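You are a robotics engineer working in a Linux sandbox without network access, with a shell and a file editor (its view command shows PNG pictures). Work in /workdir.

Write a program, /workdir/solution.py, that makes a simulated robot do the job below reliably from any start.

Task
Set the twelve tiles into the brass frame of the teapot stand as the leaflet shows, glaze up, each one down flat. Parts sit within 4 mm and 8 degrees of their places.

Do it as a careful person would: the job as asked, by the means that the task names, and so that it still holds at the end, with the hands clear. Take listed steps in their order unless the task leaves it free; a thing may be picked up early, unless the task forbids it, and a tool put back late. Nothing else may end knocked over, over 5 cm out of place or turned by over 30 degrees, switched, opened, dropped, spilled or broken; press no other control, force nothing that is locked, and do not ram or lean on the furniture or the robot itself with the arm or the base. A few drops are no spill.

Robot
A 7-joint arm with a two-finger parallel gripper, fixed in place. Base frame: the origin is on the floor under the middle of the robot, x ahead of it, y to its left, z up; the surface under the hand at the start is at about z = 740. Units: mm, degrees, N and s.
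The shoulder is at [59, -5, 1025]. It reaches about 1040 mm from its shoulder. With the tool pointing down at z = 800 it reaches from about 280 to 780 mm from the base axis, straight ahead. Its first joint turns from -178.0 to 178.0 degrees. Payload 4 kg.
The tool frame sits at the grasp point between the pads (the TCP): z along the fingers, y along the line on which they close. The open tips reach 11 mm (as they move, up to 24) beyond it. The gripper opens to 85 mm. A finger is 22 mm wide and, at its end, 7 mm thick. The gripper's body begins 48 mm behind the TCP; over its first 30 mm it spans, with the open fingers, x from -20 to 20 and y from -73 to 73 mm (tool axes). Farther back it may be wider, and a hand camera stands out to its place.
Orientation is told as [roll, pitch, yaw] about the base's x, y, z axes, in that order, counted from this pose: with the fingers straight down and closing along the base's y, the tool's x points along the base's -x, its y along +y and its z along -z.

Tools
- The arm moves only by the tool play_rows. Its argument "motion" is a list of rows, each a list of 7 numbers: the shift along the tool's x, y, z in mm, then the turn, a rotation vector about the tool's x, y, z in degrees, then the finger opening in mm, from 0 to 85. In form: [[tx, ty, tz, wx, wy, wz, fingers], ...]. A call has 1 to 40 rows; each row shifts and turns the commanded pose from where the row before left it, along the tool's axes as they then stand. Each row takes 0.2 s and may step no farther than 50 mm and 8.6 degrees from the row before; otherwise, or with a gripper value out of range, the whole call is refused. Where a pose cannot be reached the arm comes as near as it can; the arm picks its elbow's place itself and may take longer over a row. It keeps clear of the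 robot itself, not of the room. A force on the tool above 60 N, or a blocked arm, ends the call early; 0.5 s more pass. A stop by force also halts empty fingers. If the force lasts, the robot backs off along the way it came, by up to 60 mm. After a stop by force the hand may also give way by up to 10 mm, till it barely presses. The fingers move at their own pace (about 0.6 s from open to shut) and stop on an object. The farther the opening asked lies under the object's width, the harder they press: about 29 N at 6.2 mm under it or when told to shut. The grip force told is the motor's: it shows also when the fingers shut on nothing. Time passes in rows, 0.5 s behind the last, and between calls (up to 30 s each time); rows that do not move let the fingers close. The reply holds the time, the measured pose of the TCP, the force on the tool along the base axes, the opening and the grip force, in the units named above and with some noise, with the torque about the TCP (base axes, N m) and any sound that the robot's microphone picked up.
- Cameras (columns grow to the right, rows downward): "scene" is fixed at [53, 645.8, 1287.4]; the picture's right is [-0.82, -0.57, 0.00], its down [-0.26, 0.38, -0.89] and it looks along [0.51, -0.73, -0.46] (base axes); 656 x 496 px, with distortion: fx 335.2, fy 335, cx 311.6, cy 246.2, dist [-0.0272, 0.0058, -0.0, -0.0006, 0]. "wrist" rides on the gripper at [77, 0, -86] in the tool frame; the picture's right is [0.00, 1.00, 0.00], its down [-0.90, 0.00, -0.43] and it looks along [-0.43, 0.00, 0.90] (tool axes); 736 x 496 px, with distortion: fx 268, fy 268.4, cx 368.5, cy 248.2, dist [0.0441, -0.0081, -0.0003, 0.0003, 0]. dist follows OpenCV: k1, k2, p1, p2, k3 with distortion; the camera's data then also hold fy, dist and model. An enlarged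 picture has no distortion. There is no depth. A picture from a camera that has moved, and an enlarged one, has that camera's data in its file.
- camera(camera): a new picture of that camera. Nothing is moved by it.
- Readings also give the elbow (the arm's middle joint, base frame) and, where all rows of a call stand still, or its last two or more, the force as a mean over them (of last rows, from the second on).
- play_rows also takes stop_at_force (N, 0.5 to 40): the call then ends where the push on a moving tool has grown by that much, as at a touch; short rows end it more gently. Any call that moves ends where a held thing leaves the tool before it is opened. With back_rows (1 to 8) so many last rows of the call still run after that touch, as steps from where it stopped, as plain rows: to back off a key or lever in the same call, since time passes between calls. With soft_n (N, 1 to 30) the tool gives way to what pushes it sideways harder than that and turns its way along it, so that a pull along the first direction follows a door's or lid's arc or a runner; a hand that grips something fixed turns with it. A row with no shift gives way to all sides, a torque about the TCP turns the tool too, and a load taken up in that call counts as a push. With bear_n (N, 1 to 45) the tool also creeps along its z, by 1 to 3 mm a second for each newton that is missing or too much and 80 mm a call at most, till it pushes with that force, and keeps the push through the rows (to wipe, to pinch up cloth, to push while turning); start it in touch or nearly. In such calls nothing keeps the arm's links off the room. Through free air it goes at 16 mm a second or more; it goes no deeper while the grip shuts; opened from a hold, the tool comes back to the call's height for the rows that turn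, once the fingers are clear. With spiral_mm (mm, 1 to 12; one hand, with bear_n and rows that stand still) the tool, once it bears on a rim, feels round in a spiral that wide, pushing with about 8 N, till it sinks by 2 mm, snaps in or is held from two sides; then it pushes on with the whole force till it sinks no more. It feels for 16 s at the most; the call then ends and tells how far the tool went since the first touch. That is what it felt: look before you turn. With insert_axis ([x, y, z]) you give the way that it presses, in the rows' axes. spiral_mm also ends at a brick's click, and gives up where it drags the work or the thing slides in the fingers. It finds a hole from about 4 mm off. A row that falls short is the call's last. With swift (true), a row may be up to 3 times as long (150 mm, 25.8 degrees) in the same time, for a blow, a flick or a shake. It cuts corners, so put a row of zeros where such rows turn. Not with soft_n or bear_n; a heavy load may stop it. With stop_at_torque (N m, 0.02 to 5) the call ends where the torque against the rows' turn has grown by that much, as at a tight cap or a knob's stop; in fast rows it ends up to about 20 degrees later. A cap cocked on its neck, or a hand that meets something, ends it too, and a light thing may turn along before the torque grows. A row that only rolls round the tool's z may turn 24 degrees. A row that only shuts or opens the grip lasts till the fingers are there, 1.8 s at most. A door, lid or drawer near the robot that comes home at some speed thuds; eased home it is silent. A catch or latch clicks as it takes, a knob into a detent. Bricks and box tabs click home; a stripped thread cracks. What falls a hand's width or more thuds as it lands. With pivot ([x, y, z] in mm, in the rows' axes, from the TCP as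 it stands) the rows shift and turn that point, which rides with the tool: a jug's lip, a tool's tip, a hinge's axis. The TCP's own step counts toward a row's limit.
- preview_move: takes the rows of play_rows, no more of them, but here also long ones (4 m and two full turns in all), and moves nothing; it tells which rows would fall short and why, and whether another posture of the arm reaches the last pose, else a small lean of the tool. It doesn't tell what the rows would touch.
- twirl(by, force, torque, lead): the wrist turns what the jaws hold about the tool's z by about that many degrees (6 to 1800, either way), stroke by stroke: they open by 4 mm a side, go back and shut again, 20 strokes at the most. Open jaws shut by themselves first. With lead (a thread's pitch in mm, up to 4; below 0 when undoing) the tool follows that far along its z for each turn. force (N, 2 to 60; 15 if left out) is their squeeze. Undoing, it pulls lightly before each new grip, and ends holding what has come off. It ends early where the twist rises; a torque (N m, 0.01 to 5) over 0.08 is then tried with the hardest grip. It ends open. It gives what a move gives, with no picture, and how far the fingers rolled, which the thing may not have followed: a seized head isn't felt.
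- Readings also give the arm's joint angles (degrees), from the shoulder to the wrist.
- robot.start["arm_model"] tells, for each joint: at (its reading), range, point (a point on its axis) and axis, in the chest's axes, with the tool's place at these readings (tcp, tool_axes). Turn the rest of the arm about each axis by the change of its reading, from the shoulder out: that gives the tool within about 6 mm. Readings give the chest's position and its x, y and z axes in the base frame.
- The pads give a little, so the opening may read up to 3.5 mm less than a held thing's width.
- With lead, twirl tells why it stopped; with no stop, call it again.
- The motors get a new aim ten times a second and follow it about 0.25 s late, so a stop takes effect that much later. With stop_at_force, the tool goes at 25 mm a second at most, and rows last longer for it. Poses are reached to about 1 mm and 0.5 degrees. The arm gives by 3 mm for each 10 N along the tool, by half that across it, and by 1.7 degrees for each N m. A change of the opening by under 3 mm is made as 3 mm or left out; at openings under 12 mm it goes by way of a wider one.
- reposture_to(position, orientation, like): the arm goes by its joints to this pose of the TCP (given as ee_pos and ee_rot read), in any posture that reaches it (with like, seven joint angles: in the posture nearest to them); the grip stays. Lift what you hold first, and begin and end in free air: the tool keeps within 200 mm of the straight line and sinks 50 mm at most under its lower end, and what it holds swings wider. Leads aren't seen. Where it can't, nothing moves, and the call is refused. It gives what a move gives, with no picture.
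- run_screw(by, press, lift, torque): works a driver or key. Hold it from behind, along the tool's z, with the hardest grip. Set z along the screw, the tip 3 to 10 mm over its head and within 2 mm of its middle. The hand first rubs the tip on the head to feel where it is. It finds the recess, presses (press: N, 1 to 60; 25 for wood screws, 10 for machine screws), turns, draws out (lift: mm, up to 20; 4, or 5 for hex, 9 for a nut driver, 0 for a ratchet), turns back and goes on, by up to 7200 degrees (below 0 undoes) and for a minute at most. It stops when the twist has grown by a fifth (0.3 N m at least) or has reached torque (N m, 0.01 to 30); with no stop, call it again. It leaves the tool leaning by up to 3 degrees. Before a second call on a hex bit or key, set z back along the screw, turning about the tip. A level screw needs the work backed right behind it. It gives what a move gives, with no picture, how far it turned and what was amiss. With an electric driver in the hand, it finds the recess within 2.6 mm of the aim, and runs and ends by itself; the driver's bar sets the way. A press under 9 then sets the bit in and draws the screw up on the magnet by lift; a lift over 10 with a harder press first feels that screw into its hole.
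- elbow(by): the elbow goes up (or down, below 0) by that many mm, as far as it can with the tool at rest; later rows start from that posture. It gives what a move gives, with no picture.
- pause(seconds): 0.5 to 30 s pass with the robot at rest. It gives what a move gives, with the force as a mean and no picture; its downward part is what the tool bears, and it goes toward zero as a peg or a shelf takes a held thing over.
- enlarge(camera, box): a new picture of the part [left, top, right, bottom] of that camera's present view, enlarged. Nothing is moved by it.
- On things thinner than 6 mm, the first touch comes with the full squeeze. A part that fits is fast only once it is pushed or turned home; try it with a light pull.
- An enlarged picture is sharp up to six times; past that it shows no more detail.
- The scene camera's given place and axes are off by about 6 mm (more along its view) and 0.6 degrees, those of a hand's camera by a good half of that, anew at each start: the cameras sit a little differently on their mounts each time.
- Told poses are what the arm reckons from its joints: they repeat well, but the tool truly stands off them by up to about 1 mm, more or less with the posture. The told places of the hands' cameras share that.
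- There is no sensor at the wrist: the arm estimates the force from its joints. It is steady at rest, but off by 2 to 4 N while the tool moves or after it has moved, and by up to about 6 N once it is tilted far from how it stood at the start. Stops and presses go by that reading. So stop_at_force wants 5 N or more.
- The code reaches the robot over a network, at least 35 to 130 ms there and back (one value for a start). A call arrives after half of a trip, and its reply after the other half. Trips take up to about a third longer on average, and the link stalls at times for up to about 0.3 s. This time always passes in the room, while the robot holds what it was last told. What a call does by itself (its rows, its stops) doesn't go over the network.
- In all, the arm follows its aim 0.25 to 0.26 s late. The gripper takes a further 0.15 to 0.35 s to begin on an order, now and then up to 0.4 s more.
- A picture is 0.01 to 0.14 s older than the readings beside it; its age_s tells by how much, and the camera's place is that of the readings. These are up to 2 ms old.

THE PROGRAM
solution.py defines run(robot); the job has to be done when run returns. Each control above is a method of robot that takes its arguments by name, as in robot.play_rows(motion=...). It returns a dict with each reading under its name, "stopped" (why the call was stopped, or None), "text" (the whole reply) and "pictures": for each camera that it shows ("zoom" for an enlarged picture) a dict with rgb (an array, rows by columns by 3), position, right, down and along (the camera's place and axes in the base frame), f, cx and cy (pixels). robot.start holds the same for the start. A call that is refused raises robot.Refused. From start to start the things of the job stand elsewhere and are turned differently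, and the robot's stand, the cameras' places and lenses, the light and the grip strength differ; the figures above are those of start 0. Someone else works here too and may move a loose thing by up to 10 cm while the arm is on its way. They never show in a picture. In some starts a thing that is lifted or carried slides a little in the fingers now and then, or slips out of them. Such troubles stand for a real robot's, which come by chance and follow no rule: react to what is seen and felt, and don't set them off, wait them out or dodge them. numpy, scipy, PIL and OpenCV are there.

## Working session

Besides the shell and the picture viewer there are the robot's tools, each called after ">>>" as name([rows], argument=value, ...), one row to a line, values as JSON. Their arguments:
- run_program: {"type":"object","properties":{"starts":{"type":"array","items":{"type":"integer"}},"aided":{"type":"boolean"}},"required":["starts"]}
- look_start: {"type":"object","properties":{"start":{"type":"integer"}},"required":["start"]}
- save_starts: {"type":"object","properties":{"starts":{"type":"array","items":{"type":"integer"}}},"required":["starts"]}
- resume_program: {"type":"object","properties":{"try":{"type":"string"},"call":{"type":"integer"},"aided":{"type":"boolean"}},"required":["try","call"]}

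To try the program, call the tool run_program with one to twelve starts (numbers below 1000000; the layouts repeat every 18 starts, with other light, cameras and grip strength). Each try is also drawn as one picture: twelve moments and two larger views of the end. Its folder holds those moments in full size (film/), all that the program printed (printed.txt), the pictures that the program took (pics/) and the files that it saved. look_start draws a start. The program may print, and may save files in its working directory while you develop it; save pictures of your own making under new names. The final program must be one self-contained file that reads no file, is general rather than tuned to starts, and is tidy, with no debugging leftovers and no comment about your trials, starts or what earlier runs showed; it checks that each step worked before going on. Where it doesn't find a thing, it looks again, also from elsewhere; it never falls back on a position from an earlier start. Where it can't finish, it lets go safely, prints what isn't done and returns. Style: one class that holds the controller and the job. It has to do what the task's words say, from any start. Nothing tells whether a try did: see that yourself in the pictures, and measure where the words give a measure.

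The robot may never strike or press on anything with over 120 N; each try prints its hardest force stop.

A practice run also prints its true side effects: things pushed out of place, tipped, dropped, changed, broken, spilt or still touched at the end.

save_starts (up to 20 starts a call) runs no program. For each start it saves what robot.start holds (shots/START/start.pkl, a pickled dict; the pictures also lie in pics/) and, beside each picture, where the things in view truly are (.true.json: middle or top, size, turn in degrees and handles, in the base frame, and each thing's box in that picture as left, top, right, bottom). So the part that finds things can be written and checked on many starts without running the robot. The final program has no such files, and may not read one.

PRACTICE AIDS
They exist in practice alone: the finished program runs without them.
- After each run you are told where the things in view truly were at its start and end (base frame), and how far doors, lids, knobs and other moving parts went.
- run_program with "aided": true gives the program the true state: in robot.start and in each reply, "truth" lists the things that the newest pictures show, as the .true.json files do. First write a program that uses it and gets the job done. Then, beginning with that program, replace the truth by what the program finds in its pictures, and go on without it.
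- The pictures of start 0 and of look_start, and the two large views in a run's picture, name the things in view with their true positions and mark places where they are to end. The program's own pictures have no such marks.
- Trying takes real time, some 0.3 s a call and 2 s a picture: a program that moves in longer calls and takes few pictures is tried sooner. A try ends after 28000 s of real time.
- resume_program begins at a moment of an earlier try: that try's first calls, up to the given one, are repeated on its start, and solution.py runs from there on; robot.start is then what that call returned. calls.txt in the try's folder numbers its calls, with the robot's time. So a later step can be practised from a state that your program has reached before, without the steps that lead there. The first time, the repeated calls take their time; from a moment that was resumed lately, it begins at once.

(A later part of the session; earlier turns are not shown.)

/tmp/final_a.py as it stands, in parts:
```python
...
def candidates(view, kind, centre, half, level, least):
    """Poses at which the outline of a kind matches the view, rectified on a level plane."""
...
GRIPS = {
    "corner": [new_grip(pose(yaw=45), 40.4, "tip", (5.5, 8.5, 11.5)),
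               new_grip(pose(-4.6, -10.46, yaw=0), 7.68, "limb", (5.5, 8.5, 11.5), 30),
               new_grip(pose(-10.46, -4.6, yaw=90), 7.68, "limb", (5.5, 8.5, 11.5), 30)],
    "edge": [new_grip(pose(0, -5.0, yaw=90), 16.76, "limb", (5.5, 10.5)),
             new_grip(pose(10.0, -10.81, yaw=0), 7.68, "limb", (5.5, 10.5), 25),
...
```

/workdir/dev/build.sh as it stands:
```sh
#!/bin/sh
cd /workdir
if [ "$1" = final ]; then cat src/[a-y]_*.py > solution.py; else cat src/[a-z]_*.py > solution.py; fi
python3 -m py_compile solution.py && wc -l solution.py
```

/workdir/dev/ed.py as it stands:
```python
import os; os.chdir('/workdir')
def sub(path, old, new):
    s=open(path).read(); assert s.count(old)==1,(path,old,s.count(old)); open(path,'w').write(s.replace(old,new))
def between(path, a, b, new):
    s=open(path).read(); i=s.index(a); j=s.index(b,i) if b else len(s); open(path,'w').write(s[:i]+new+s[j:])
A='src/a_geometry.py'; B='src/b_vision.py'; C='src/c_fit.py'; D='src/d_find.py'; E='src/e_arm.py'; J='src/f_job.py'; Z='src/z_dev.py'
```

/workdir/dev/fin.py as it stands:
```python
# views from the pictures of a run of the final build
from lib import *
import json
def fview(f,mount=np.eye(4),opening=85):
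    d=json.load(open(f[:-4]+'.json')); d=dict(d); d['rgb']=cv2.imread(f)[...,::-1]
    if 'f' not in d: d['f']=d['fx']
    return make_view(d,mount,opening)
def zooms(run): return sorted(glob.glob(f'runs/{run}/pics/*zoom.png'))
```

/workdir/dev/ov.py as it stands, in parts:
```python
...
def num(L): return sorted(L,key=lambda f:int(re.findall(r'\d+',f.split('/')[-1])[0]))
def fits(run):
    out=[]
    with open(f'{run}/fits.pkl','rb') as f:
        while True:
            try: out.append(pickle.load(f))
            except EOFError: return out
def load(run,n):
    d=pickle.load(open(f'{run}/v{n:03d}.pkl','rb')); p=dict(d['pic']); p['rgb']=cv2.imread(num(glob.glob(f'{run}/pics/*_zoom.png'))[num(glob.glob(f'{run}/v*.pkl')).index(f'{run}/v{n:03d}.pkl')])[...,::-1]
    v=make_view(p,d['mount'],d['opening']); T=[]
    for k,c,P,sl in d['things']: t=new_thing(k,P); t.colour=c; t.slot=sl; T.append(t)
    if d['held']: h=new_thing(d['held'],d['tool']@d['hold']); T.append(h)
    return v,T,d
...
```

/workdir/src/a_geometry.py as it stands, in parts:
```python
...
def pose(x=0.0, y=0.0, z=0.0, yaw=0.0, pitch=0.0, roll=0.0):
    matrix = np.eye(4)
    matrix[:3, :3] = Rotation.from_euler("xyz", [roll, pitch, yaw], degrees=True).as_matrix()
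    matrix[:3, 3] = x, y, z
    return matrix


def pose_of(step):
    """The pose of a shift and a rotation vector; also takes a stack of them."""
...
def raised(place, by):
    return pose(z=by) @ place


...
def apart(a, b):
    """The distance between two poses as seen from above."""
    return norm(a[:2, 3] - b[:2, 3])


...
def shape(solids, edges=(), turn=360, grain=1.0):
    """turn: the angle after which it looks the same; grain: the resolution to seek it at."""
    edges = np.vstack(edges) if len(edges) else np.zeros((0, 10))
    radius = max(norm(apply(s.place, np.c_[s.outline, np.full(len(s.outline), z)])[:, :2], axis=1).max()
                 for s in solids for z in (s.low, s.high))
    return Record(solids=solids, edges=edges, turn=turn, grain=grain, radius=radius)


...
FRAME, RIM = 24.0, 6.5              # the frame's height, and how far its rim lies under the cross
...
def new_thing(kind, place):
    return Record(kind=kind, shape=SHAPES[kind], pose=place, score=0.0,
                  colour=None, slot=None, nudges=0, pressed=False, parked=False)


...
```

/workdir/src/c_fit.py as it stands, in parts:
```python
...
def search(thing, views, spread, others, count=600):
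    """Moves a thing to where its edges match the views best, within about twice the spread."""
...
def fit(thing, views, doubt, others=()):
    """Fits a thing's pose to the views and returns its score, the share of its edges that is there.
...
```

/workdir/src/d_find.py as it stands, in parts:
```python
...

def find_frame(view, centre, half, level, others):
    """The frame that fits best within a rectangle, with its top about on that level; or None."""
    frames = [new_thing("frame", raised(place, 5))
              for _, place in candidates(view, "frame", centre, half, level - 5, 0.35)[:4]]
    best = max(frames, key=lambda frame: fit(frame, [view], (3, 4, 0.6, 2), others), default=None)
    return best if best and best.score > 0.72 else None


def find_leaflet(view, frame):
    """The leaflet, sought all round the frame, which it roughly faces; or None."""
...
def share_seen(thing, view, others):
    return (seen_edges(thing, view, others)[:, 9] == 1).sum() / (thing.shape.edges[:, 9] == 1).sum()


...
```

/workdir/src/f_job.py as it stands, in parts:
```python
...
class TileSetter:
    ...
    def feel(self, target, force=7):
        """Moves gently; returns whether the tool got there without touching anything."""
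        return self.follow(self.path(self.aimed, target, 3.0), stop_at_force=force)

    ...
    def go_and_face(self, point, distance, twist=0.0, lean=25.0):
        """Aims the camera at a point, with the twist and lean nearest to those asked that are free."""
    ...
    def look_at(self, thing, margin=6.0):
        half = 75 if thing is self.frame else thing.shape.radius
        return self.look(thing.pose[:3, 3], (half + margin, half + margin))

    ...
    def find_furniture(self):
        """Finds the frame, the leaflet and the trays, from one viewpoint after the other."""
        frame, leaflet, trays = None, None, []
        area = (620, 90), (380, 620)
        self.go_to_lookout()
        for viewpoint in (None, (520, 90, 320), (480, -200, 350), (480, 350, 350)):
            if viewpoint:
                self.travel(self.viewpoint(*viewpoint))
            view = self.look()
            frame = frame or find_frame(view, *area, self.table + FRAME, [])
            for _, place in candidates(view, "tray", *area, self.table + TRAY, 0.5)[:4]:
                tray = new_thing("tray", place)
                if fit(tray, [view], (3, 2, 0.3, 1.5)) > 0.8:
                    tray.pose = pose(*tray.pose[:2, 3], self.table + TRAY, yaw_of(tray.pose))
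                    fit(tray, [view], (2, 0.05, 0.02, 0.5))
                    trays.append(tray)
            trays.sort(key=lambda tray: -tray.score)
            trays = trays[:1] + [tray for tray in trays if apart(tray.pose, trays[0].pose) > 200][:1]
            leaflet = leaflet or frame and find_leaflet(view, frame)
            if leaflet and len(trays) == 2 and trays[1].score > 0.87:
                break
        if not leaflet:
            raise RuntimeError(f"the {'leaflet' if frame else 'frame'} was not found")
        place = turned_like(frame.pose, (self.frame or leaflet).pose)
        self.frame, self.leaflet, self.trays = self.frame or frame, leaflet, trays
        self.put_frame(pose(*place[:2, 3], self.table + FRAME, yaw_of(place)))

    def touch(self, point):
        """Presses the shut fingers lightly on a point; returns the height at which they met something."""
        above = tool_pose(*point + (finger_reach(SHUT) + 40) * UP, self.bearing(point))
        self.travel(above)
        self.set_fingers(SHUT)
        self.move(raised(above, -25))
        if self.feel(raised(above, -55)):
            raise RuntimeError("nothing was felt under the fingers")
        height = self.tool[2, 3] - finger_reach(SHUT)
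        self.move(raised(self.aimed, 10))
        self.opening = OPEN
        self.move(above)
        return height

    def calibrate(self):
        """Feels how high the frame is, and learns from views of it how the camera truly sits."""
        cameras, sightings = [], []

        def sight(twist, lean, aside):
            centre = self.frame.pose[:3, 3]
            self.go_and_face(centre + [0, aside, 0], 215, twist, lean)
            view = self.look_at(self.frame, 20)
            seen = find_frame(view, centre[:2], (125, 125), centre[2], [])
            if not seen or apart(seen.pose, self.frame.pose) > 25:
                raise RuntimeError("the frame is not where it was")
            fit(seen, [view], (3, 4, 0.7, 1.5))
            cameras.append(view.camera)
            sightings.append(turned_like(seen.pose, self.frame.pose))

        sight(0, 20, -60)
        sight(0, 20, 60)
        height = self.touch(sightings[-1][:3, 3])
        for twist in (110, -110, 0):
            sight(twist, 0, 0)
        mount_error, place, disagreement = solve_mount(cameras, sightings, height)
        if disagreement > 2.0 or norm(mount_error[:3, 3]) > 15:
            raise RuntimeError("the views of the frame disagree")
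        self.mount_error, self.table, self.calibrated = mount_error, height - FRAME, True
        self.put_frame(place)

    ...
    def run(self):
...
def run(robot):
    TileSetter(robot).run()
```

```bash
cd /workdir; export OMP_NUM_THREADS=1 OPENBLAS_NUM_THREADS=1; python3 - <<'EOF'
import glob,re,numpy as np
np.set_printoptions(suppress=True,precision=2,linewidth=200)
R={}
for f in glob.glob('runs/0[12]*/log.txt'):
    for l in open(f):
        m=re.search(r'CAL \[(.*?)\] ([\d.]+)',l)
        if m: R[f.split('start')[1].split('/')[0]]=[*map(float,m[1].split()),float(m[2])]
A=np.array(list(R.values())); print(len(A),'\nmean',A.mean(0),'\nsd',A.std(0),'\nmin',A.min(0),'\nmax',A.max(0)); print(np.sort(A[:,2]))
EOF
cat > dev/t18.py <<'EOF'
# coarse scores of the true things in the survey pictures of dev runs
from ov import *
from multiprocessing import Pool
def one(run):
    F=fits(run); o={}
    ns=[int(f[-7:-4]) for f in num(glob.glob(f'{run}/v*.pkl'))]
    first=min(x[0] for x in F if x[1]=='refit' or x[1].startswith('take'))
    _,T,_=load(run,first)
    for n in [n for n in ns if n<first]:
        who={x[1] for x in F if x[0]==n}; v,_,d=load(run,n); cal=not np.allclose(d['mount'],np.eye(4))
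        if 'sight' in who: jobs=[('close',t,759) for t in T if t.kind=='frame']
        elif 'spot_tiles' in who: jobs=[(t.kind,t,758) for t in T if t.kind in GRIPS]
        else: jobs=[(t.kind+'c'*cal,t,759 if t.kind=='frame' else 751) for t in T if t.kind in('frame','tray')]
        for name,t,z in jobs:
            if share_seen(t,v,[x for x in T if x.kind=='leaflet'])<(.5 if name=='close' else .95): continue
            C=[s for s,P in candidates(v,t.kind,t.pose[:2,3],(t.shape.radius+14,)*2,z,0.05) if apart(P,t.pose)<(6 if cal else 12)]
            o.setdefault(name,[]).append(C[0] if C else 0)
    return o
if __name__=='__main__':
    O={}
    for o in Pool(2).imap(one,glob.glob('runs/01[789]*')+glob.glob('runs/024*')):
        for k,v in o.items(): O.setdefault(k,[]).extend(v)
    for k,v in O.items(): print(k,len(v),np.percentile(v,[0,1,5,25,50]))
EOF
time timeout 560 python3 dev/t18.py
```

```text
42 
mean [ -0.26   0.9    0.79  -0.01   0.03  -0.04 740.15] 
sd [2.01 1.82 3.9  0.19 0.19 0.19 0.3 ] 
min [ -5.92  -2.37  -7.22  -0.32  -0.42  -0.58 739.32] 
max [  3.18   6.73   9.95   0.36   0.53   0.28 740.82]
[-7.22 -7.05 -5.88 -3.99 -3.14 -2.67 -2.65 -2.33 -1.62 -1.39 -1.18 -1.11 -1.05 -0.99 -0.72 -0.31 -0.21 -0.06  0.03  0.13  0.15  0.4   0.82  1.01  1.22  1.29  1.37  1.87  2.05  2.19  2.27  2.29  2.52
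  2.64  2.65  3.72  5.13  5.23  8.58  9.27  9.85  9.95]multiprocessing.pool.RemoteTraceback: 
"""
Traceback (most recent call last):
  File "/workdir/dev/t18.py", line 10, in one
    who={x[1] for x in F if x[0]==n}; v,_,d=load(run,n); cal=not np.allclose(d['mount'],np.eye(4))
                                            ~~~~^^^^^^^
  File "/workdir/dev/ov.py", line 13, in load
    d=pickle.load(open(f'{run}/v{n:03d}.pkl','rb')); p=dict(d['pic']); p['rgb']=cv2.imread(num(glob.glob(f'{run}/pics/*_zoom.png'))[num(glob.glob(f'{run}/v*.pkl')).index(f'{run}/v{n:03d}.pkl')])[...,::-1]
                  ~~~~^^^^^^^^^^^^^^^^^^^^^^^^^^^^
FileNotFoundError: [Errno 2] No such file or directory: 'runs/019_start1/v001.pkl'
"""

The above exception was the direct cause of the following exception:

Traceback (most recent call last):
  File "/workdir/dev/t18.py", line 21, in <module>
    for o in Pool(2).imap(one,glob.glob('runs/01[789]*')+glob.glob('runs/024*')):
             ~~~~~~~~~~~~^^^^^^^^^^^^^^^^^^^^^^^^^^^^^^^^^^^^^^^^^^^^^^^^^^^^^^^
FileNotFoundError: [Errno 2] No such file or directory: 'runs/019_start1/v001.pkl'

real	0m18.262s
user	0m31.505s
sys	0m2.849s
```

```bash
cd /workdir; export OMP_NUM_THREADS=1 OPENBLAS_NUM_THREADS=1; sed -i "s/ns=\[int(f\[-7:-4\]) for f in num(glob.glob(f'{run}\/v\*.pkl'))\]/ns=[int(os.path.basename(f)[1:-4]) for f in num(glob.glob(f'{run}\/v*.pkl'))]/" dev/t18.py; time timeout 570 python3 dev/t18.py
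```

```text
frame 97 [0.   0.   0.11 0.54 0.61]
tray 165 [0.   0.   0.11 0.69 0.73]
close 206 [0.   0.1  0.37 0.46 0.54]
framec 96 [0.   0.41 0.53 0.6  0.65]
trayc 173 [0.   0.   0.   0.69 0.74]
star 280 [0.7  0.72 0.76 0.8  0.84]
edge 298 [0.74 0.78 0.81 0.86 0.88]
corner 285 [0.54 0.6  0.63 0.69 0.74]
real	1m2.462s
user	1m49.993s
sys	0m8.015s
```

```bash
cd /workdir; export OMP_NUM_THREADS=1 OPENBLAS_NUM_THREADS=1; cat > dev/t19.py <<'EOF'
# the frame search before calibration, with large made-up mount errors
from ov import *
from multiprocessing import Pool
def ff_a(view, centre, half, level):
    frames = [new_thing("frame", raised(place, 5)) for _, place in candidates(view, "frame", centre, half, level - 5, 0.2)[:4]]
    return max(frames, key=lambda frame: fit(frame, [view], (3, 4, 0.6, 2)), default=None)
def ff_b(view, centre, half, level):
    guesses = [g for off in (-10, 0, 10) for g in candidates(view, "frame", centre, half, level - 5 + off, 0.3)]
    frames = [new_thing("frame", raised(place, 5)) for _, place in sorted(guesses, key=lambda g: -g[0])[:4]]
    return max(frames, key=lambda frame: fit(frame, [view], (3, 4, 0.6, 2)), default=None)
def one(run):
    F=fits(run); rg=np.random.default_rng(int(run.split('start')[1])); o=[]
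    first=min(x[0] for x in F if x[1].startswith('take')); _,T,d1=load(run,first); fr=[t for t in T if t.kind=='frame'][0]; lf=[t for t in T if t.kind=='leaflet'][0]
    S=sorted({x[0] for x in F if x[1]=='sight'})[-5:]; W=min(x[0] for x in F)
    for n in [W]+S[::2]+[S[3]]:
        for ez in (rg.choice([-12,12]),rg.choice([-18,18])):
            v,_,d=load(run,n); true=v.camera@inv(d['mount'])@d1['mount']
            E=pose_of([*rg.normal(0,3,2),ez,*rg.normal(0,.3,3)]); v.camera=true@inv(E); expect=v.camera@inv(true)@fr.pose
            a=((620,90),(380,620)) if n==W else (fr.pose[:2,3],(125,125)); r=[]
            for f in (ff_a,ff_b):
                t0=time.time(); t=f(v,*a,764)
                if t: fit(t,[v],(3,4,.7,1.5))
                r+=[bool(t) and t.score>.72 and norm((t.pose-expect)[:3,3])<4,time.time()-t0]
            ok=np.nan
            if n==W and r[2]:
                l=find_leaflet(v,t); ok=bool(l) and apart(l.pose,lf.pose)<30
            o.append([n==W,abs(ez),*r,ok])
    return o
if __name__=='__main__':
    A=np.array(sum(Pool(2).map(one,glob.glob('runs/01[78]*')),[]),float)
    for w in (1,0):
        for e in (12,18):
            B=A[(A[:,0]==w)&(A[:,1]==e)]; print('wide' if w else 'close',e,len(B),np.nanmean(B[:,2:],0))
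EOF
time timeout 570 python3 dev/t19.py 2>&1 | grep -v Warn
```

```text
  B=A[(A[:,0]==w)&(A[:,1]==e)]; print('wide' if w else 'close',e,len(B),np.nanmean(B[:,2:],0))
wide 12 24 [0.92 0.97 0.92 1.67 0.86]
wide 18 24 [0.79 0.95 0.92 1.65 0.86]
close 12 96 [0.89 0.6  1.   0.74  nan]
close 18 96 [0.39 0.64 0.94 0.73  nan]
real	4m21.321s
user	8m9.830s
sys	0m18.002s
```

```bash
cd /workdir; export OMP_NUM_THREADS=1 OPENBLAS_NUM_THREADS=1; PYTHONPATH=dev python3 - <<'EOF'
from ed import *
sub(D,'''def find_frame(view, centre, half, level, others):
    """The frame that fits best within a rectangle, with its top about on that level; or None."""
    frames = [new_thing("frame", raised(place, 5))
              for _, place in candidates(view, "frame", centre, half, level - 5, 0.35)[:4]]
    best = max(frames, key=lambda frame: fit(frame, [view], (3, 4, 0.6, 2), others), default=None)
''','''def find_frame(view, centre, half, level):
    """The frame that fits best within a rectangle, with its top up to 20 mm off that level; or None."""
    guesses = [guess for off in range(-16, 17, 8)
               for guess in candidates(view, "frame", centre, half, level - 5 + off, 0.2)]
    frames = [new_thing("frame", raised(place, 5)) for _, place in sorted(guesses, key=lambda guess: -guess[0])[:6]]
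    best = max(frames, key=lambda frame: fit(frame, [view], (3, 4, 0.6, 2)), default=None)
''')
sub(J,'find_frame(view, *area, self.table + FRAME, [])','find_frame(view, *area, self.table + FRAME)')
sub(J,'''            self.go_and_face(centre + [0, aside, 0], 215, twist, lean)
            view = self.look_at(self.frame, 20)
            seen = find_frame(view, centre[:2], (125, 125), centre[2], [])
            if not seen or apart(seen.pose, self.frame.pose) > 25:
                raise RuntimeError("the frame is not where it was")
            fit(seen, [view], (3, 4, 0.7, 1.5))
''','''            for angles in ((twist, lean), (0.8 * twist, lean + 12)):
                self.go_and_face(centre + [0, aside, 0], 215, *angles)
                view = self.look_at(self.frame, 20)
                if seen := find_frame(view, centre[:2], (125, 125), centre[2]):
                    break
            if not seen or apart(seen.pose, self.frame.pose) > 25:
                raise RuntimeError("the frame is not where it was")
            fit(seen, [view], (3, 4, 0.7, 1.5))
''')
sub(J,'''        height = self.touch(sightings[-1][:3, 3])
''','''        height = self.touch(np.r_[sightings[-1][:2, 3], max(sightings[-1][2, 3], self.frame.pose[2, 3])])
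''')
sub(J,'if self.feel(raised(above, -55)):','if self.feel(raised(above, -65)):')
sub(J,'norm(mount_error[:3, 3]) > 15','norm(mount_error[:3, 3]) > 25')
EOF
dev/build.sh; cat > dev/t20.py <<'EOF'
from fin import *
from multiprocessing import Pool
def one(f):
    t=find_frame(fview(f),(637,119),(125,125),764); return f[-12:-9]+(f" {t.pose[:3,3].round(1)} {t.score:.2f}" if t else ' none')
if __name__=='__main__': print(*Pool(2).map(one,zooms('026_start114')),sep=' | ')
EOF
python3 dev/t20.py; cat dev/sc.py | head -20; for s in 116 117; do echo; grep -c . runs/026_start$s/calls.txt; grep -n reposture runs/026_start$s/calls.txt | cut -d: -f2 | tr '\n' ';'; done
```

```text
1609 solution.py
006 [639.5 121.6 756.4] 0.91 | 009 [640.1 120.8 757.9] 0.91 | 011 [639.8 120.  755.8] 0.85 | 014 [639.8 123.  757.3] 0.87 | 016 [638.4 121.1 754.5] 0.96 | 019 [638.  121.6 754.6] 0.96 | 029 [636.2 116.6 754.6] 0.96 | 032 [639.3 120.2 754.8] 0.90 | 039 [638.8 120.9 758.3] 0.91 | 042 [638.5 121.4 754.8] 0.96 | 044 [637.9 121.2 754.6] 0.96 | 054 [636.3 116.7 754.7] 0.96 | 057 [639.3 119.9 754.8] 0.88 | 064 [638.4 121.2 759.1] 0.89 | 067 [639.6 121.2 757.6] 0.91 | 069 [639.5 119.8 755.8] 0.86 | 072 [639.8 122.7 757. ] 0.87 | 074 [638.3 121.5 754.4] 0.96 | 076 [638.3 120.9 754.4] 0.97 | 086 [636.1 116.6 754.6] 0.96 | 089 [639.1 120.1 754.7] 0.90 | 096 [638.1 121.4 758.8] 0.89 | 098 [639.9 120.9 758.1] 0.91 | 101 [640.  121.  754.4] 0.81 | 103 [639.5 122.7 757.1] 0.85 | 105 [638.4 121.1 754.5] 0.96
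# score distribution per caller
from ov import *
import collections
S=collections.defaultdict(list)
for run in sorted(sum((glob.glob(a) for a in sys.argv[1:]),[])):
    for f in fits(run): S[f[1],f[2]].append(f[6])
for k,v in sorted(S.items()): print(k,len(v),np.round(np.percentile(v,[0,1,5,50]),2))

313
3 8.8 s reposture_to;30 62.1 s reposture_to;119 207.1 s reposture_to;
388
3 10.9 s reposture_to;24 52.0 s reposture_to;295 458.4 s reposture_to;352 573.6 s reposture_to;
```

```bash
cd /workdir && ls runs | tail -5 && cat dev/build.sh && wc -l src/*.py solution.py && cat src/f_job.py
```

```text
026_start115
026_start116
026_start117
026_start118
026_start119
#!/bin/sh
cd /workdir
if [ "$1" = final ]; then cat src/[a-y]_*.py > solution.py; else cat src/[a-z]_*.py > solution.py; fi
python3 -m py_compile solution.py && wc -l solution.py
   329 src/a_geometry.py
    77 src/b_vision.py
   122 src/c_fit.py
   118 src/d_find.py
   116 src/e_arm.py
   755 src/f_job.py
    92 src/z_dev.py
  1609 solution.py
  3218 total

# ----------------------------------------------------------------- the job

class TileSetter:
    """The controller and the job. A step that goes wrong raises RuntimeError."""

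    def __init__(self, robot):
        self.robot, self.reading = robot, robot.start
        self.shoulder = robot.start["chest position"] + SHOULDER
        self.aimed, self.opening = self.tool, OPEN          # what the arm and the fingers were last told
        self.mount_error = np.eye(4)
        self.table = 740.0
        self.frame = self.leaflet = None
        self.trays, self.tiles = [], []
        self.held = self.hold = self.taken_from = None      # a tile, its pose in the tool and before
        self.failed_grips = []
        self.handled = None                                 # the tile that the hand went for last
        self.calibrated = False

    # ---- the room

    def things(self, without=None):
        known = [self.frame, self.leaflet, *self.trays, *self.tiles]
        return [thing for thing in known if thing is not None and thing is not without and thing is not self.held]

    def floor_at(self, point):
        """The height of the frame's floor, a tray's or the table, whichever lies at a point."""
        for thing, half, depth in [(self.frame, (66, 66), TILE), *((t, (112, 122), TRAY_DEPTH) for t in self.trays)]:
            if (abs((point[:2] - thing.pose[:2, 3]) @ thing.pose[:2, :2]) < half).all():
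                return thing.pose[2, 3] - depth
        return self.table

    def resting_pose(self, place):
        """The pose of a tile that lies flat there."""
        return pose(*place[:2, 3], self.floor_at(place[:3, 3]) + TILE, yaw_of(place))

    def put_frame(self, place):
        """Notes where the frame stands; the tiles that are set go with it."""
        for tile in self.tiles:
            if tile.slot:
                tile.pose = place @ inv(self.frame.pose) @ tile.pose
        self.frame.pose = place

    # ---- reach and room to move

    @property
    def tool(self):
        roll, pitch, yaw = self.reading["ee_rot"]
        return pose(*self.reading["ee_pos"], yaw, pitch, roll) @ pose(pitch=180)

    def bearing(self, point):
        return np.degrees(np.arctan2(point[1] - self.shoulder[1], point[0] - self.shoulder[0]))

    def posture(self, tool):
        """A tool pose as the wrist's x and y, the TCP's z, roll, pitch and the twist off the arm."""
        wrist = tool[:3, 3] - HAND * tool[:3, 2]
        roll, pitch, head = Rotation.from_matrix((tool @ DOWN)[:3, :3]).as_euler("xyz", degrees=True)
        return np.array([*wrist[:2], tool[2, 3], roll, pitch, wrap(head - self.bearing(wrist))])

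    def tool_at(self, posture):
        x, y, z, roll, pitch, twist = posture
        tool = pose(x, y, z, twist + self.bearing((x, y)), pitch, roll) @ DOWN
        tool[:2, 3] += HAND * tool[:2, 2]
        return tool

    def reaches(self, tool, spare=0.0):
        stretch = norm(tool[:3, 3] - HAND * tool[:3, 2] - self.shoulder)
        lean = tilt_of(tool @ DOWN)
        return 260 < stretch < REACH + spare and abs(self.posture(tool)[5]) <= 190 + spare - 1.5 * lean

    def elbow_and_wrist(self, tool, swing=0.0):
        """Both as seen from the shoulder, with the elbow as low as it gets by that swing from the top."""
        wrist = tool[:3, 3] - HAND * tool[:3, 2] - self.shoulder
        ahead = (UPPER_ARM ** 2 - FOREARM ** 2 + wrist @ wrist) / (2 * norm(wrist))
        above = np.sqrt(max(UPPER_ARM ** 2 - ahead ** 2, 0)) * np.cos(np.radians(swing))
        return ahead * unit(wrist) + above * unit(np.cross(np.cross(wrist, UP), wrist)), wrist

    def wrist_is_bent(self, tool):
        """Whether the hand keeps off the line of the forearm, where the wrist would flip over."""
        elbow, wrist = self.elbow_and_wrist(tool)
        side = unit(np.cross(wrist, UP))
        return tool[:3, 2] @ np.cross(unit(wrist - elbow), side) + 0.4 * abs(tool[:3, 2] @ side) > 0.06

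    def arm_gap(self, tool, swing=15):
        """The room round the hand's body and the arm, whose elbow swings out further as the wrist twists."""
        elbow, wrist = self.elbow_and_wrist(tool, swing + 0.25 * abs(self.posture(tool)[5]))
        links = self.shoulder + np.r_[np.linspace(0.4 * elbow, elbow, 9), np.linspace(elbow, wrist, 9)]
        points = np.r_[apply(tool, HAND_SPHERES[:, :3]), links]
        radii = np.r_[HAND_SPHERES[:, 3], np.full(len(links), 58)]
        return min(gap(points, radii, [self.leaflet] if self.leaflet else []),
                   (points[:, 2] - radii).min() - self.table - FRAME)

    def finger_gap(self, tool, opening, without=None):
        points = apply(tool, finger_points(opening))
        return min(gap(points, 0, self.things(without)), points[:, 2].min() - self.table)

    def can_stand(self, tool, rise=0.0, room=0.0):
        """Whether the arm has reach and room at a pose and that far above it."""
        return (self.reaches(tool) and self.reaches(raised(tool, rise), 8)
                and self.wrist_is_bent(tool) and self.arm_gap(tool) > room)

    # ---- moving

    def path(self, start, target, step):
        """Tool poses, a row apart, that never twist the wrist past its stop."""
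        here, there = self.posture(start), self.posture(target)
        last_joint = self.reading["joint angles"][6]
        here[5] = last_joint + wrap(here[5] - last_joint)
        if abs(here[5] + wrap(there[5] - here[5])) < 190:
            there[5] = here[5] + wrap(there[5] - here[5])
        rough = [self.tool_at(posture) for posture in np.linspace(here, there, 9)]
        steps = np.array([step_of(inv(a) @ b) for a, b in zip(rough, rough[1:])])
        count = 8 * max(norm(steps[:, :3], axis=1).max() / step, norm(steps[:, 3:], axis=1).max() / 8)
        return [self.tool_at(posture) for posture in np.linspace(here, there, int(count) + 2)[1:]]

    def play(self, rows, **options):
        """Plays rows; returns whether all of them ran."""
        for first in range(0, len(rows), 40):
            motion = [[*map(float, row), float(self.opening)] for row in rows[first:first + 40]]
            self.reading = self.robot.play_rows(motion=motion, **options)
            if self.held:
                self.held.pose = self.tool @ self.hold
            if self.held and self.reading["grip_width"] < 3:
                self.held = None
                raise RuntimeError("the tile slipped out of the fingers")
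            if self.reading["stopped"]:
                return False
        return True

    def follow(self, poses, **options):
        """Moves through poses; returns whether the tool got to the last.

        Rows count from the commanded pose, which the readings show only within the arm's play.
        """
        rows = [step_of(inv(a) @ b) for a, b in zip([self.aimed, *poses], poses)]
        try:
            return self.play(rows + [np.zeros(6)], **options)
        finally:
            drift = step_of(inv(poses[-1]) @ self.tool)
            trusted = not self.reading["stopped"] and norm(drift) < 3
            self.aimed = poses[-1] @ pose_of(0.4 * drift) if trusted else self.tool

    def move(self, target, step=20.0):
        if not self.follow(self.path(self.aimed, target, step)):
            raise RuntimeError(f"a move was stopped: {self.reading['stopped']}")

    def feel(self, target, force=7):
        """Moves gently; returns whether the tool got there without touching anything."""
        return self.follow(self.path(self.aimed, target, 3.0), stop_at_force=force)

    def settle(self, target):
        """While the tool stands off a pose nearby, comes at it afresh from a little higher."""
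        for _ in range(4):
            if apart(self.tool, target) < 0.35 and norm(step_of(inv(target) @ self.tool)[3:]) < 0.5:
                return
            self.follow([raised(self.aimed, 1), raised(target, 2), target], stop_at_force=7)

    def set_fingers(self, opening):
        self.opening = min(opening, OPEN)
        self.play(np.zeros((3, 6)))

    def travel(self, target):
        """Goes to a pose in free air; where room is short for the elbow, raises that on the way."""
        if self.arm_gap(target, 55) < 20 and self.reaches(raised(target, 50), 15):
            self.cross(raised(target, 50))
            self.reading = self.robot.elbow(by=200)
        self.cross(target)

    def cross(self, target):
        """Goes to a pose, by way of a higher one where something stands in the way."""
        start, step = self.aimed, 28.0 if self.held else 45.0
        load = apply(self.hold, self.held.shape.body) if self.held else np.zeros((0, 3))
        points = np.r_[finger_points(self.reading["grip_width"])[::5], load]
        for rise in (0, 15, 40, 100, 200):
            stops = [start, raised(start, rise), raised(target, rise), target] if rise else [start, target]
            legs = [self.path(a, b, step) for a, b in zip(stops, stops[1:])]
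            crossing = legs[len(legs) // 2][:-1]
            if all(self.reaches(tool, 15) and self.arm_gap(tool) > -8
                   and gap(apply(tool, points), 0, self.things()) > 3 for tool in crossing):
                break
        else:
            raise RuntimeError("there is no free way")
        if not self.follow(sum(legs, [])):
            raise RuntimeError(f"a move was stopped: {self.reading['stopped']}")
        if norm(self.tool[:3, 3] - target[:3, 3]) > 12:
            raise RuntimeError("the arm fell short of its aim")

    def viewpoint(self, x, y, height):
        return tool_pose(x, y, self.table + height, 0, 25.5)

    def go_to_lookout(self):
        """Rises above all that may stand on the table and takes a posture with the elbow up."""
        lookout = self.viewpoint(400, 90, 380)
        if self.leaflet:
            with suppress(RuntimeError):
                self.travel(self.tool_at([420, 70, lookout[2, 3], *self.posture(self.aimed)[3:]]))
        self.move(raised(self.aimed, max(lookout[2, 3] - self.aimed[2, 3], 0)), 40)
        angles = Rotation.from_matrix((lookout @ pose(pitch=180))[:3, :3]).as_euler("xyz", degrees=True)
        self.reading = self.robot.reposture_to(position=lookout[:3, 3].tolist(), orientation=angles.tolist(),
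                                               like=[15, -10, 0, 110, 0, 50, -15])
        self.aimed = self.tool
        self.set_fingers(OPEN)

    def go_and_face(self, point, distance, twist=0.0, lean=25.0):
        """Aims the camera at a point, with the twist and lean nearest to those asked that are free."""
        for more_twist, more_lean in itertools.product((0, -0.3 * twist, -0.6 * twist, 45, -45),
                                                       (0, 12, -12, 24, -24, 40)):
            tool = tool_pose(0, 0, 0, self.bearing(point) + twist + more_twist, lean + more_lean)
            tool[:3, 3] = point - apply(tool @ CAMERA, np.array([[0, 0, distance]]))[0]
            if self.can_stand(tool):
                return self.travel(tool)
        raise RuntimeError("there is no place to look from")

    # ---- looking

    def look(self, centre=None, half=None):
        """An enlarged picture of a level rectangle, or of all that the hand camera sees."""
        size = np.array([736, 496])
        low, high = np.zeros(2), size
        if centre is not None:
            lens = Record(camera=self.tool @ CAMERA @ self.mount_error, f=268.0, centre=368 + 248j)
            pixels = project(lens, centre + np.array(list(itertools.product((-1, 1), repeat=3))) * [*half, 8])
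            pixels = np.c_[pixels.real, pixels.imag]
            low = np.clip(pixels.min(0), 0, size - 40)
            high = np.clip(pixels.max(0), low + 40, size)
        reply = self.robot.enlarge(camera="wrist", box=[int(v) for v in (*low, *high)])
        return make_view(reply["pictures"]["zoom"], self.mount_error, self.reading["grip_width"])

    def look_at(self, thing, margin=6.0):
        half = 75 if thing is self.frame else thing.shape.radius
        return self.look(thing.pose[:3, 3], (half + margin, half + margin))

    def see_frame(self, doubt=(1.5, 1.0, 0.15, 0.7)):
        """Measures the frame anew from where the camera is; returns the view of it."""
        seen = new_thing("frame", self.frame.pose)
        view = self.look_at(self.frame)
        if fit(seen, [view], doubt, self.tiles) < 0.66:
            raise RuntimeError("the frame is not where it was")
        self.put_frame(pose(*seen.pose[:3, 3], yaw_of(seen.pose)))
        return view

    def find_furniture(self):
        """Finds the frame, the leaflet and the trays, from one viewpoint after the other."""
        frame, leaflet, trays = None, None, []
        area = (620, 90), (380, 620)
        self.go_to_lookout()
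        for viewpoint in (None, (520, 90, 320), (480, -200, 350), (480, 350, 350)):
            if viewpoint:
                self.travel(self.viewpoint(*viewpoint))
            view = self.look()
            frame = frame or find_frame(view, *area, self.table + FRAME)
            for _, place in candidates(view, "tray", *area, self.table + TRAY, 0.5)[:4]:
                tray = new_thing("tray", place)
                if fit(tray, [view], (3, 2, 0.3, 1.5)) > 0.8:
                    tray.pose = pose(*tray.pose[:2, 3], self.table + TRAY, yaw_of(tray.pose))
                    fit(tray, [view], (2, 0.05, 0.02, 0.5))
                    trays.append(tray)
            trays.sort(key=lambda tray: -tray.score)
            trays = trays[:1] + [tray for tray in trays if apart(tray.pose, trays[0].pose) > 200][:1]
            leaflet = leaflet or frame and find_leaflet(view, frame)
            if leaflet and len(trays) == 2 and trays[1].score > 0.87:
                break
        if not leaflet:
            raise RuntimeError(f"the {'leaflet' if frame else 'frame'} was not found")
        place = turned_like(frame.pose, (self.frame or leaflet).pose)
        self.frame, self.leaflet, self.trays = self.frame or frame, leaflet, trays
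        self.put_frame(pose(*place[:2, 3], self.table + FRAME, yaw_of(place)))

    def touch(self, point):
        """Presses the shut fingers lightly on a point; returns the height at which they met something."""
        above = tool_pose(*point + (finger_reach(SHUT) + 40) * UP, self.bearing(point))
        self.travel(above)
        self.set_fingers(SHUT)
        self.move(raised(above, -25))
        if self.feel(raised(above, -65)):
            raise RuntimeError("nothing was felt under the fingers")
        height = self.tool[2, 3] - finger_reach(SHUT)
        self.move(raised(self.aimed, 10))
< truncated lines 298-463 >
...shape.radius
            if room > 4 and norm(place[:2, 3] - self.shoulder[:2]) < 690:
                places.append((min(room, 25) - apart(place, tile.pose) / 50, place))
        return [place for _, place in sorted(places, key=lambda entry: -entry[0])]

    def plan_parking(self, tile, grip, slots):
        """A place to put a tile down with this grip, from where it can be set; or None."""
        for place, yaw in itertools.product(self.free_places(tile)[:25], range(0, 360, 20)):
            parked = place @ pose(yaw=yaw)
            tool = parked @ grip.landing @ grip.on_tile
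            if (abs(self.posture(tool)[5]) > 100 or not self.can_stand(tool, 40, 2)
                    or self.finger_gap(tool, grip.width + RELEASE, tile) < 2):
                continue
            sweep = [tool, *tipping(tile, parked, tool)] if stands(tile) else []
            if any(self.finger_gap(stop, TIPPING, tile) < 2 for stop in sweep):
                continue
            before, tile.pose = tile.pose, parked
            plan = self.plan_setting(tile, slots)
            tile.pose = before
            if plan and plan.cost < 30:
                return parked
        return None

    def plan_push(self, tile):
        """From where to where the shut fingers push a tile so that it gains the most room; or None."""
        pushes, points = [], body(tile)
        upper = points[points[:, 2] > points[:, 2].max() - 8]
        for depth, heading, head in itertools.product((4.0, 2.3), range(0, 360, 15), (90, -90)):
            way = pose(yaw=heading)[:3, 0]
            rear = upper[np.argmin(upper @ way)]
            start = tool_pose(*rear - 10 * way + (finger_reach(SHUT) - depth) * UP, heading + head)
            end = pose(*(PUSH + 3) * way) @ start
            rooms = [gap(points + share * PUSH * way + 2 * UP, 0, self.things(tile)) for share in (0.5, 1)]
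            if (min(rooms) > -0.5 and self.can_stand(start, 40)
                    and min(self.finger_gap(start, SHUT), self.finger_gap(end, SHUT, tile)) > 1):
                around = np.c_[points[:, :2], np.full(len(points), rear[2] - 6)] + PUSH * way
                pushes.append(Record(start=start, end=end, room=min(gap(around, 0, self.things(tile)), 20)))
        return max(pushes, key=lambda push: push.room, default=None)

    # ---- handling

    def take(self, tile, grip):
        """Looks closely at a tile and grips it."""
        self.opening, self.taken_from = grip.opening, tile.pose @ grip.on_tile
        self.handled = tile
        self.travel(raised(self.taken_from, 36))
        refit(tile, self.look_at(tile, 12), 2.5, self.things(tile), 0.6 if toppled(tile) else 0.8)
        if tile.score < (0.6 if toppled(tile) else 0.75):
            raise RuntimeError(f"the {tile.colour} {tile.kind} is not where it was")
        self.taken_from = tile.pose @ grip.on_tile
        self.move(raised(self.taken_from, 16))
        if not self.feel(self.taken_from):
            raise RuntimeError(f"the fingers touched something at the {tile.colour} {tile.kind}")
        tile.slot, tile.pressed = None, False
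        self.set_fingers(SHUT)
        if not -4.5 < self.reading["grip_width"] - grip.width < 2.5:
            raise RuntimeError(f"the fingers did not close on the {tile.colour} {tile.kind}")
        self.held, self.hold = tile, inv(self.tool) @ tile.pose

    def lift(self):
        """Raises the held tile above all that lies on the table."""
        self.move(raised(self.aimed, max(self.table + FRAME + HOVER - TILE - body(self.held)[:, 2].min(), 0)), 10)

    def see_held(self, resting=False):
        """Measures how the tile sits in the fingers; a resting one lies flat on the frame's floor."""
        tile = self.held
        tile.pose = self.resting_pose(self.tool @ self.hold) if resting else self.tool @ self.hold
        refit(tile, self.look_at(tile, 10), 1.5, trust=0.85 if resting else 1)
        if tile.score < 0.75:
            raise RuntimeError("the tile is not seen in the fingers")
        self.hold = inv(self.tool) @ tile.pose

    def aim(self, seat, height):
        """The tool pose that brings the held tile that high over its seat."""
        return raised(self.frame.pose @ seat, height) @ inv(self.hold)

    def release(self):
        """Opens the fingers a little and rises off the tile."""
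        self.held.pose, self.held = self.resting_pose(self.held.pose), None
        self.set_fingers(self.reading["grip_width"] + RELEASE)
        self.move(raised(self.aimed, 12), 5)
        self.opening = OPEN
        self.move(raised(self.aimed, 28))

    def over_seat(self, seat):
        """How high the held tile is over its seat, and how far it is off it otherwise."""
        height = self.held.pose[2, 3] - self.frame.pose[2, 3]
        return height, misfit(self.held, raised(self.frame.pose @ seat, height))

    def lower(self, seat, width):
        """Lines the held tile up and lowers it as far as the fingers have room.

        Returns how far that is over the frame's floor, or None if the tile did not get there.
        """
        self.see_frame()
        self.see_held()
        drop = self.release_height(self.aim(seat, 0), width, self.held)
        if drop > 12 or not self.reaches(self.aim(seat, drop), 10) or self.arm_gap(self.aim(seat, drop)) < -4:
            raise RuntimeError("the tile can't be set as it sits in the fingers")
        if self.over_seat(seat)[1] > 4:
            return None
        self.feel(self.aim(seat, TILE + 2))
        self.settle(self.aim(seat, TILE + 2))
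        self.feel(self.aim(seat, drop if drop else -2))
        return drop if self.over_seat(seat)[0] < drop + 2 else None

    def insert(self, seat, width):
        """Brings the held tile into its seat and lets go of it."""
        for _ in range(5):
            self.lift()
            self.travel(self.aim(seat, HOVER))
            drop = self.lower(seat, width)
            if drop is not None:
                self.see_held(resting=not drop and bool(self.reading["stopped"]))
                height, off = self.over_seat(seat)
                if height < drop + 3 and off < 2.5:
                    if self.held.kind != "star":
                        self.settle(self.aim(seat, height))
                    return self.release()
        raise RuntimeError("the tile does not go into its seat")

    def put_down(self, place):
        """Lowers the held tile onto a free place."""
        self.lift()
        self.travel(raised(place, 28) @ inv(self.hold))
        if not toppled(self.held):
            self.see_held()
        self.move(raised(place, 8) @ inv(self.hold))
        self.feel(raised(place, -2.5) @ inv(self.hold))

    def park(self, place, grip):
        """Leaves the held tile at a free place. One that stood is tipped over there, to lie flat."""
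        tile, stood, was_toppled = self.held, stands(self.held), toppled(self.held)
        self.put_down(place @ grip.landing)
        tile.parked = True
        if stood:
            self.held = None
            self.set_fingers(TIPPING)
            self.follow(tipping(tile, place, self.aimed), stop_at_force=7)
            self.move(raised(self.aimed, 40))
            self.opening = OPEN
        else:
            self.release()
        if was_toppled:
            self.find_tiles()

    def inspect(self):
        """Measures the frame and the tiles on its floor from above, and notes which of them fill a slot."""
        self.go_and_face(self.frame.pose[:3, 3], 165)
        view = self.see_frame()
        inside = [tile for tile in self.tiles if apart(tile.pose, self.frame.pose) < 75
                  and misfit(tile, self.resting_pose(tile.pose)) < 4]
        for tile in inside:
            tile.pose = self.resting_pose(tile.pose)
        for tile in inside:
            flat = refit(tile, view, 1.5, self.things(tile), 0.75 if tile.slot else 0.92)
            tile.slot = next((slot for slot in SLOTS if flat and fills(tile, slot, self.frame)), None)
        if any(tile.score < 0.7 for tile in inside):
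            self.tiles = [tile for tile in self.tiles if tile.score >= 0.7]
            raise RuntimeError("a tile is not seen in the frame")

    # ---- what to do next

    def is_empty(self, slot):
        return not any(tile.slot is slot for tile in self.tiles)

    def open_slots(self):
        """The empty slots of the first step that is not finished."""
        for step in STEPS:
            slots = [slot for slot in step if self.is_empty(slot)]
            if slots:
                return slots
        return []

    def loose_tiles(self, slots):
        """The tiles for these slots, the nearest first."""
        loose = [tile for tile in self.tiles if not tile.slot and any(slot.colour == tile.colour for slot in slots)]
        return sorted(loose, key=lambda tile: norm(tile.pose[:2, 3]))

    def make_room(self, slots):
        """Shifts a border tile that crowds a star's slot onto its seat; returns whether there was one."""
        for pocket in (self.pocket(slot) for slot in slots if slot.kind == "star"):
            tile = pocket.crowder
            if pocket.joint < (1.0 if len(slots) == 4 else 0.6) and tile.nudges < 3:
                tile.nudges += 1
                plan = self.plan_setting(tile, [tile.slot])
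                if plan:
                    self.take(tile, plan.grip)
                    self.see_frame()
                    self.see_held(resting=True)
                    self.settle(self.aim(plan.seat, 0))
                    self.release()
                    self.inspect()
                    return True
        return False

    def set_tile(self, tiles, slots):
        """Sets one of the tiles straight into one of the slots; returns whether there was one for that."""
        for tile in tiles:
            plan = self.plan_setting(tile, slots)
            if plan and plan.cost < 45:
                seat = plan.seat
                if tile.kind == "star":
                    seat = self.pocket(plan.slot).seat @ inv(plan.slot.seat) @ seat
                self.take(tile, plan.grip)
                self.insert(seat, plan.grip.width)
                self.inspect()
                return True
        return False

    def shift_tile(self, tiles):
        """Moves one of the tiles to a better place in a tray; returns whether there was one for that."""
        for tile in tiles:
            for grip in sorted(self.grips(tile, range(-25, 56, 5)), key=lambda grip: grip.cost)[:6]:
                place = self.plan_parking(tile, grip, [slot for slot in SLOTS if self.is_empty(slot)])
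                if place is not None:
                    self.take(tile, grip)
                    self.park(place, grip)
                    return True
        return False

    def press_tile(self, slots):
        """Feels whether a tile that looks a little raised in its slot is down; returns whether there was one."""
        for tile, slot in itertools.product(self.loose_tiles(slots), slots):
            flat = self.resting_pose(tile.pose)
            if fills(tile, slot, self.frame) and misfit(tile, flat) < 6 and not tile.pressed:
                height = self.touch(apply(tile.pose, tile.shape.middle)[0])
                tile.pose, tile.pressed = flat, True
                tile.slot = slot if height < self.table + FRAME + 0.7 else None
                self.inspect()
                return True
        return False

    def push_tile(self, tiles):
        """Pushes one of the tiles to where it has more room, if it can; everything then has to be seen afresh."""
        for tile in tiles:
            if push := self.plan_push(tile):
                self.handled = tile
                self.travel(raised(push.start, 40))
                self.set_fingers(SHUT)
                self.move(raised(push.start, 16))
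                if self.feel(push.start):
                    self.feel(push.end)
                raise RuntimeError(f"the {tile.colour} {tile.kind} had to be pushed free")

    def work(self):
        """Does the next thing that brings the present step on. Tiles astray on the frame come first."""
        slots, self.taken_from = self.open_slots(), None
        due = self.loose_tiles(slots)
        loose = [tile for tile in self.tiles if not tile.slot]
        astray = [tile for tile in loose if apart(tile.pose, self.frame.pose) < 90]
        neighbours = [tile for tile in loose if tile.kind != slots[0].kind and not tile.parked
                      and any(gap(body(other), 0, [tile]) < 20 for other in due)]
        if abs(self.reading["joint angles"][4]) > 90 or self.reading["joint angles"][5] < -5:
            self.go_to_lookout()
        if not (self.press_tile(slots)
                or self.set_tile(astray, slots) or self.shift_tile(astray) or self.push_tile(astray)
                or self.make_room(slots) or self.set_tile(due, slots) or self.shift_tile(due)
                or self.shift_tile(neighbours) or self.push_tile(due)):
            raise RuntimeError(f"no {slots[0].kind} tile can be taken")

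    def let_go(self):
        """Puts a held tile down, if it can where it lay before, and lifts the hand clear."""
        if self.held:
            with suppress(RuntimeError):
                self.lift()
                self.travel(raised(self.taken_from, 30))
        if self.held:
            self.feel(raised(self.aimed, self.table - 1 - body(self.held)[:, 2].min()))
            self.release()
        if self.opening == SHUT:
            self.set_fingers(self.reading["grip_width"] + RELEASE)
        self.move(raised(self.aimed, max(self.table + 110 - self.aimed[2, 3], 0)))
        self.opening = OPEN

    def survey(self):
        """Finds everything afresh, with the hand empty."""
        self.let_go()
        self.find_furniture()
        if not self.calibrated:
            self.calibrate()
            self.find_furniture()
        self.find_tiles()
        if any(apart(tile.pose, self.frame.pose) < 75 for tile in self.tiles):
            self.inspect()

    def run(self):
        surveyed, troubles = False, 0
        for _ in range(50):
            try:
                if not surveyed:
                    self.survey()
                    surveyed = True
                if not self.open_slots():
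                    break
                self.work()
                troubles = 0
            except (RuntimeError, self.robot.Refused) as trouble:
                print(f"Looking again: {trouble}.")
                if surveyed and self.taken_from is not None:
                    self.failed_grips.append(self.taken_from)
                surveyed, troubles = False, troubles + 1
                if troubles > 3:
                    break
        with suppress(RuntimeError, self.robot.Refused):
            self.let_go()
        empty = [f"{slot.colour} {slot.kind}" for slot in SLOTS if self.is_empty(slot)]
        print(f"Not set: {', '.join(empty)}." if empty else "All twelve tiles are set.")


def run(robot):
    TileSetter(robot).run()
```

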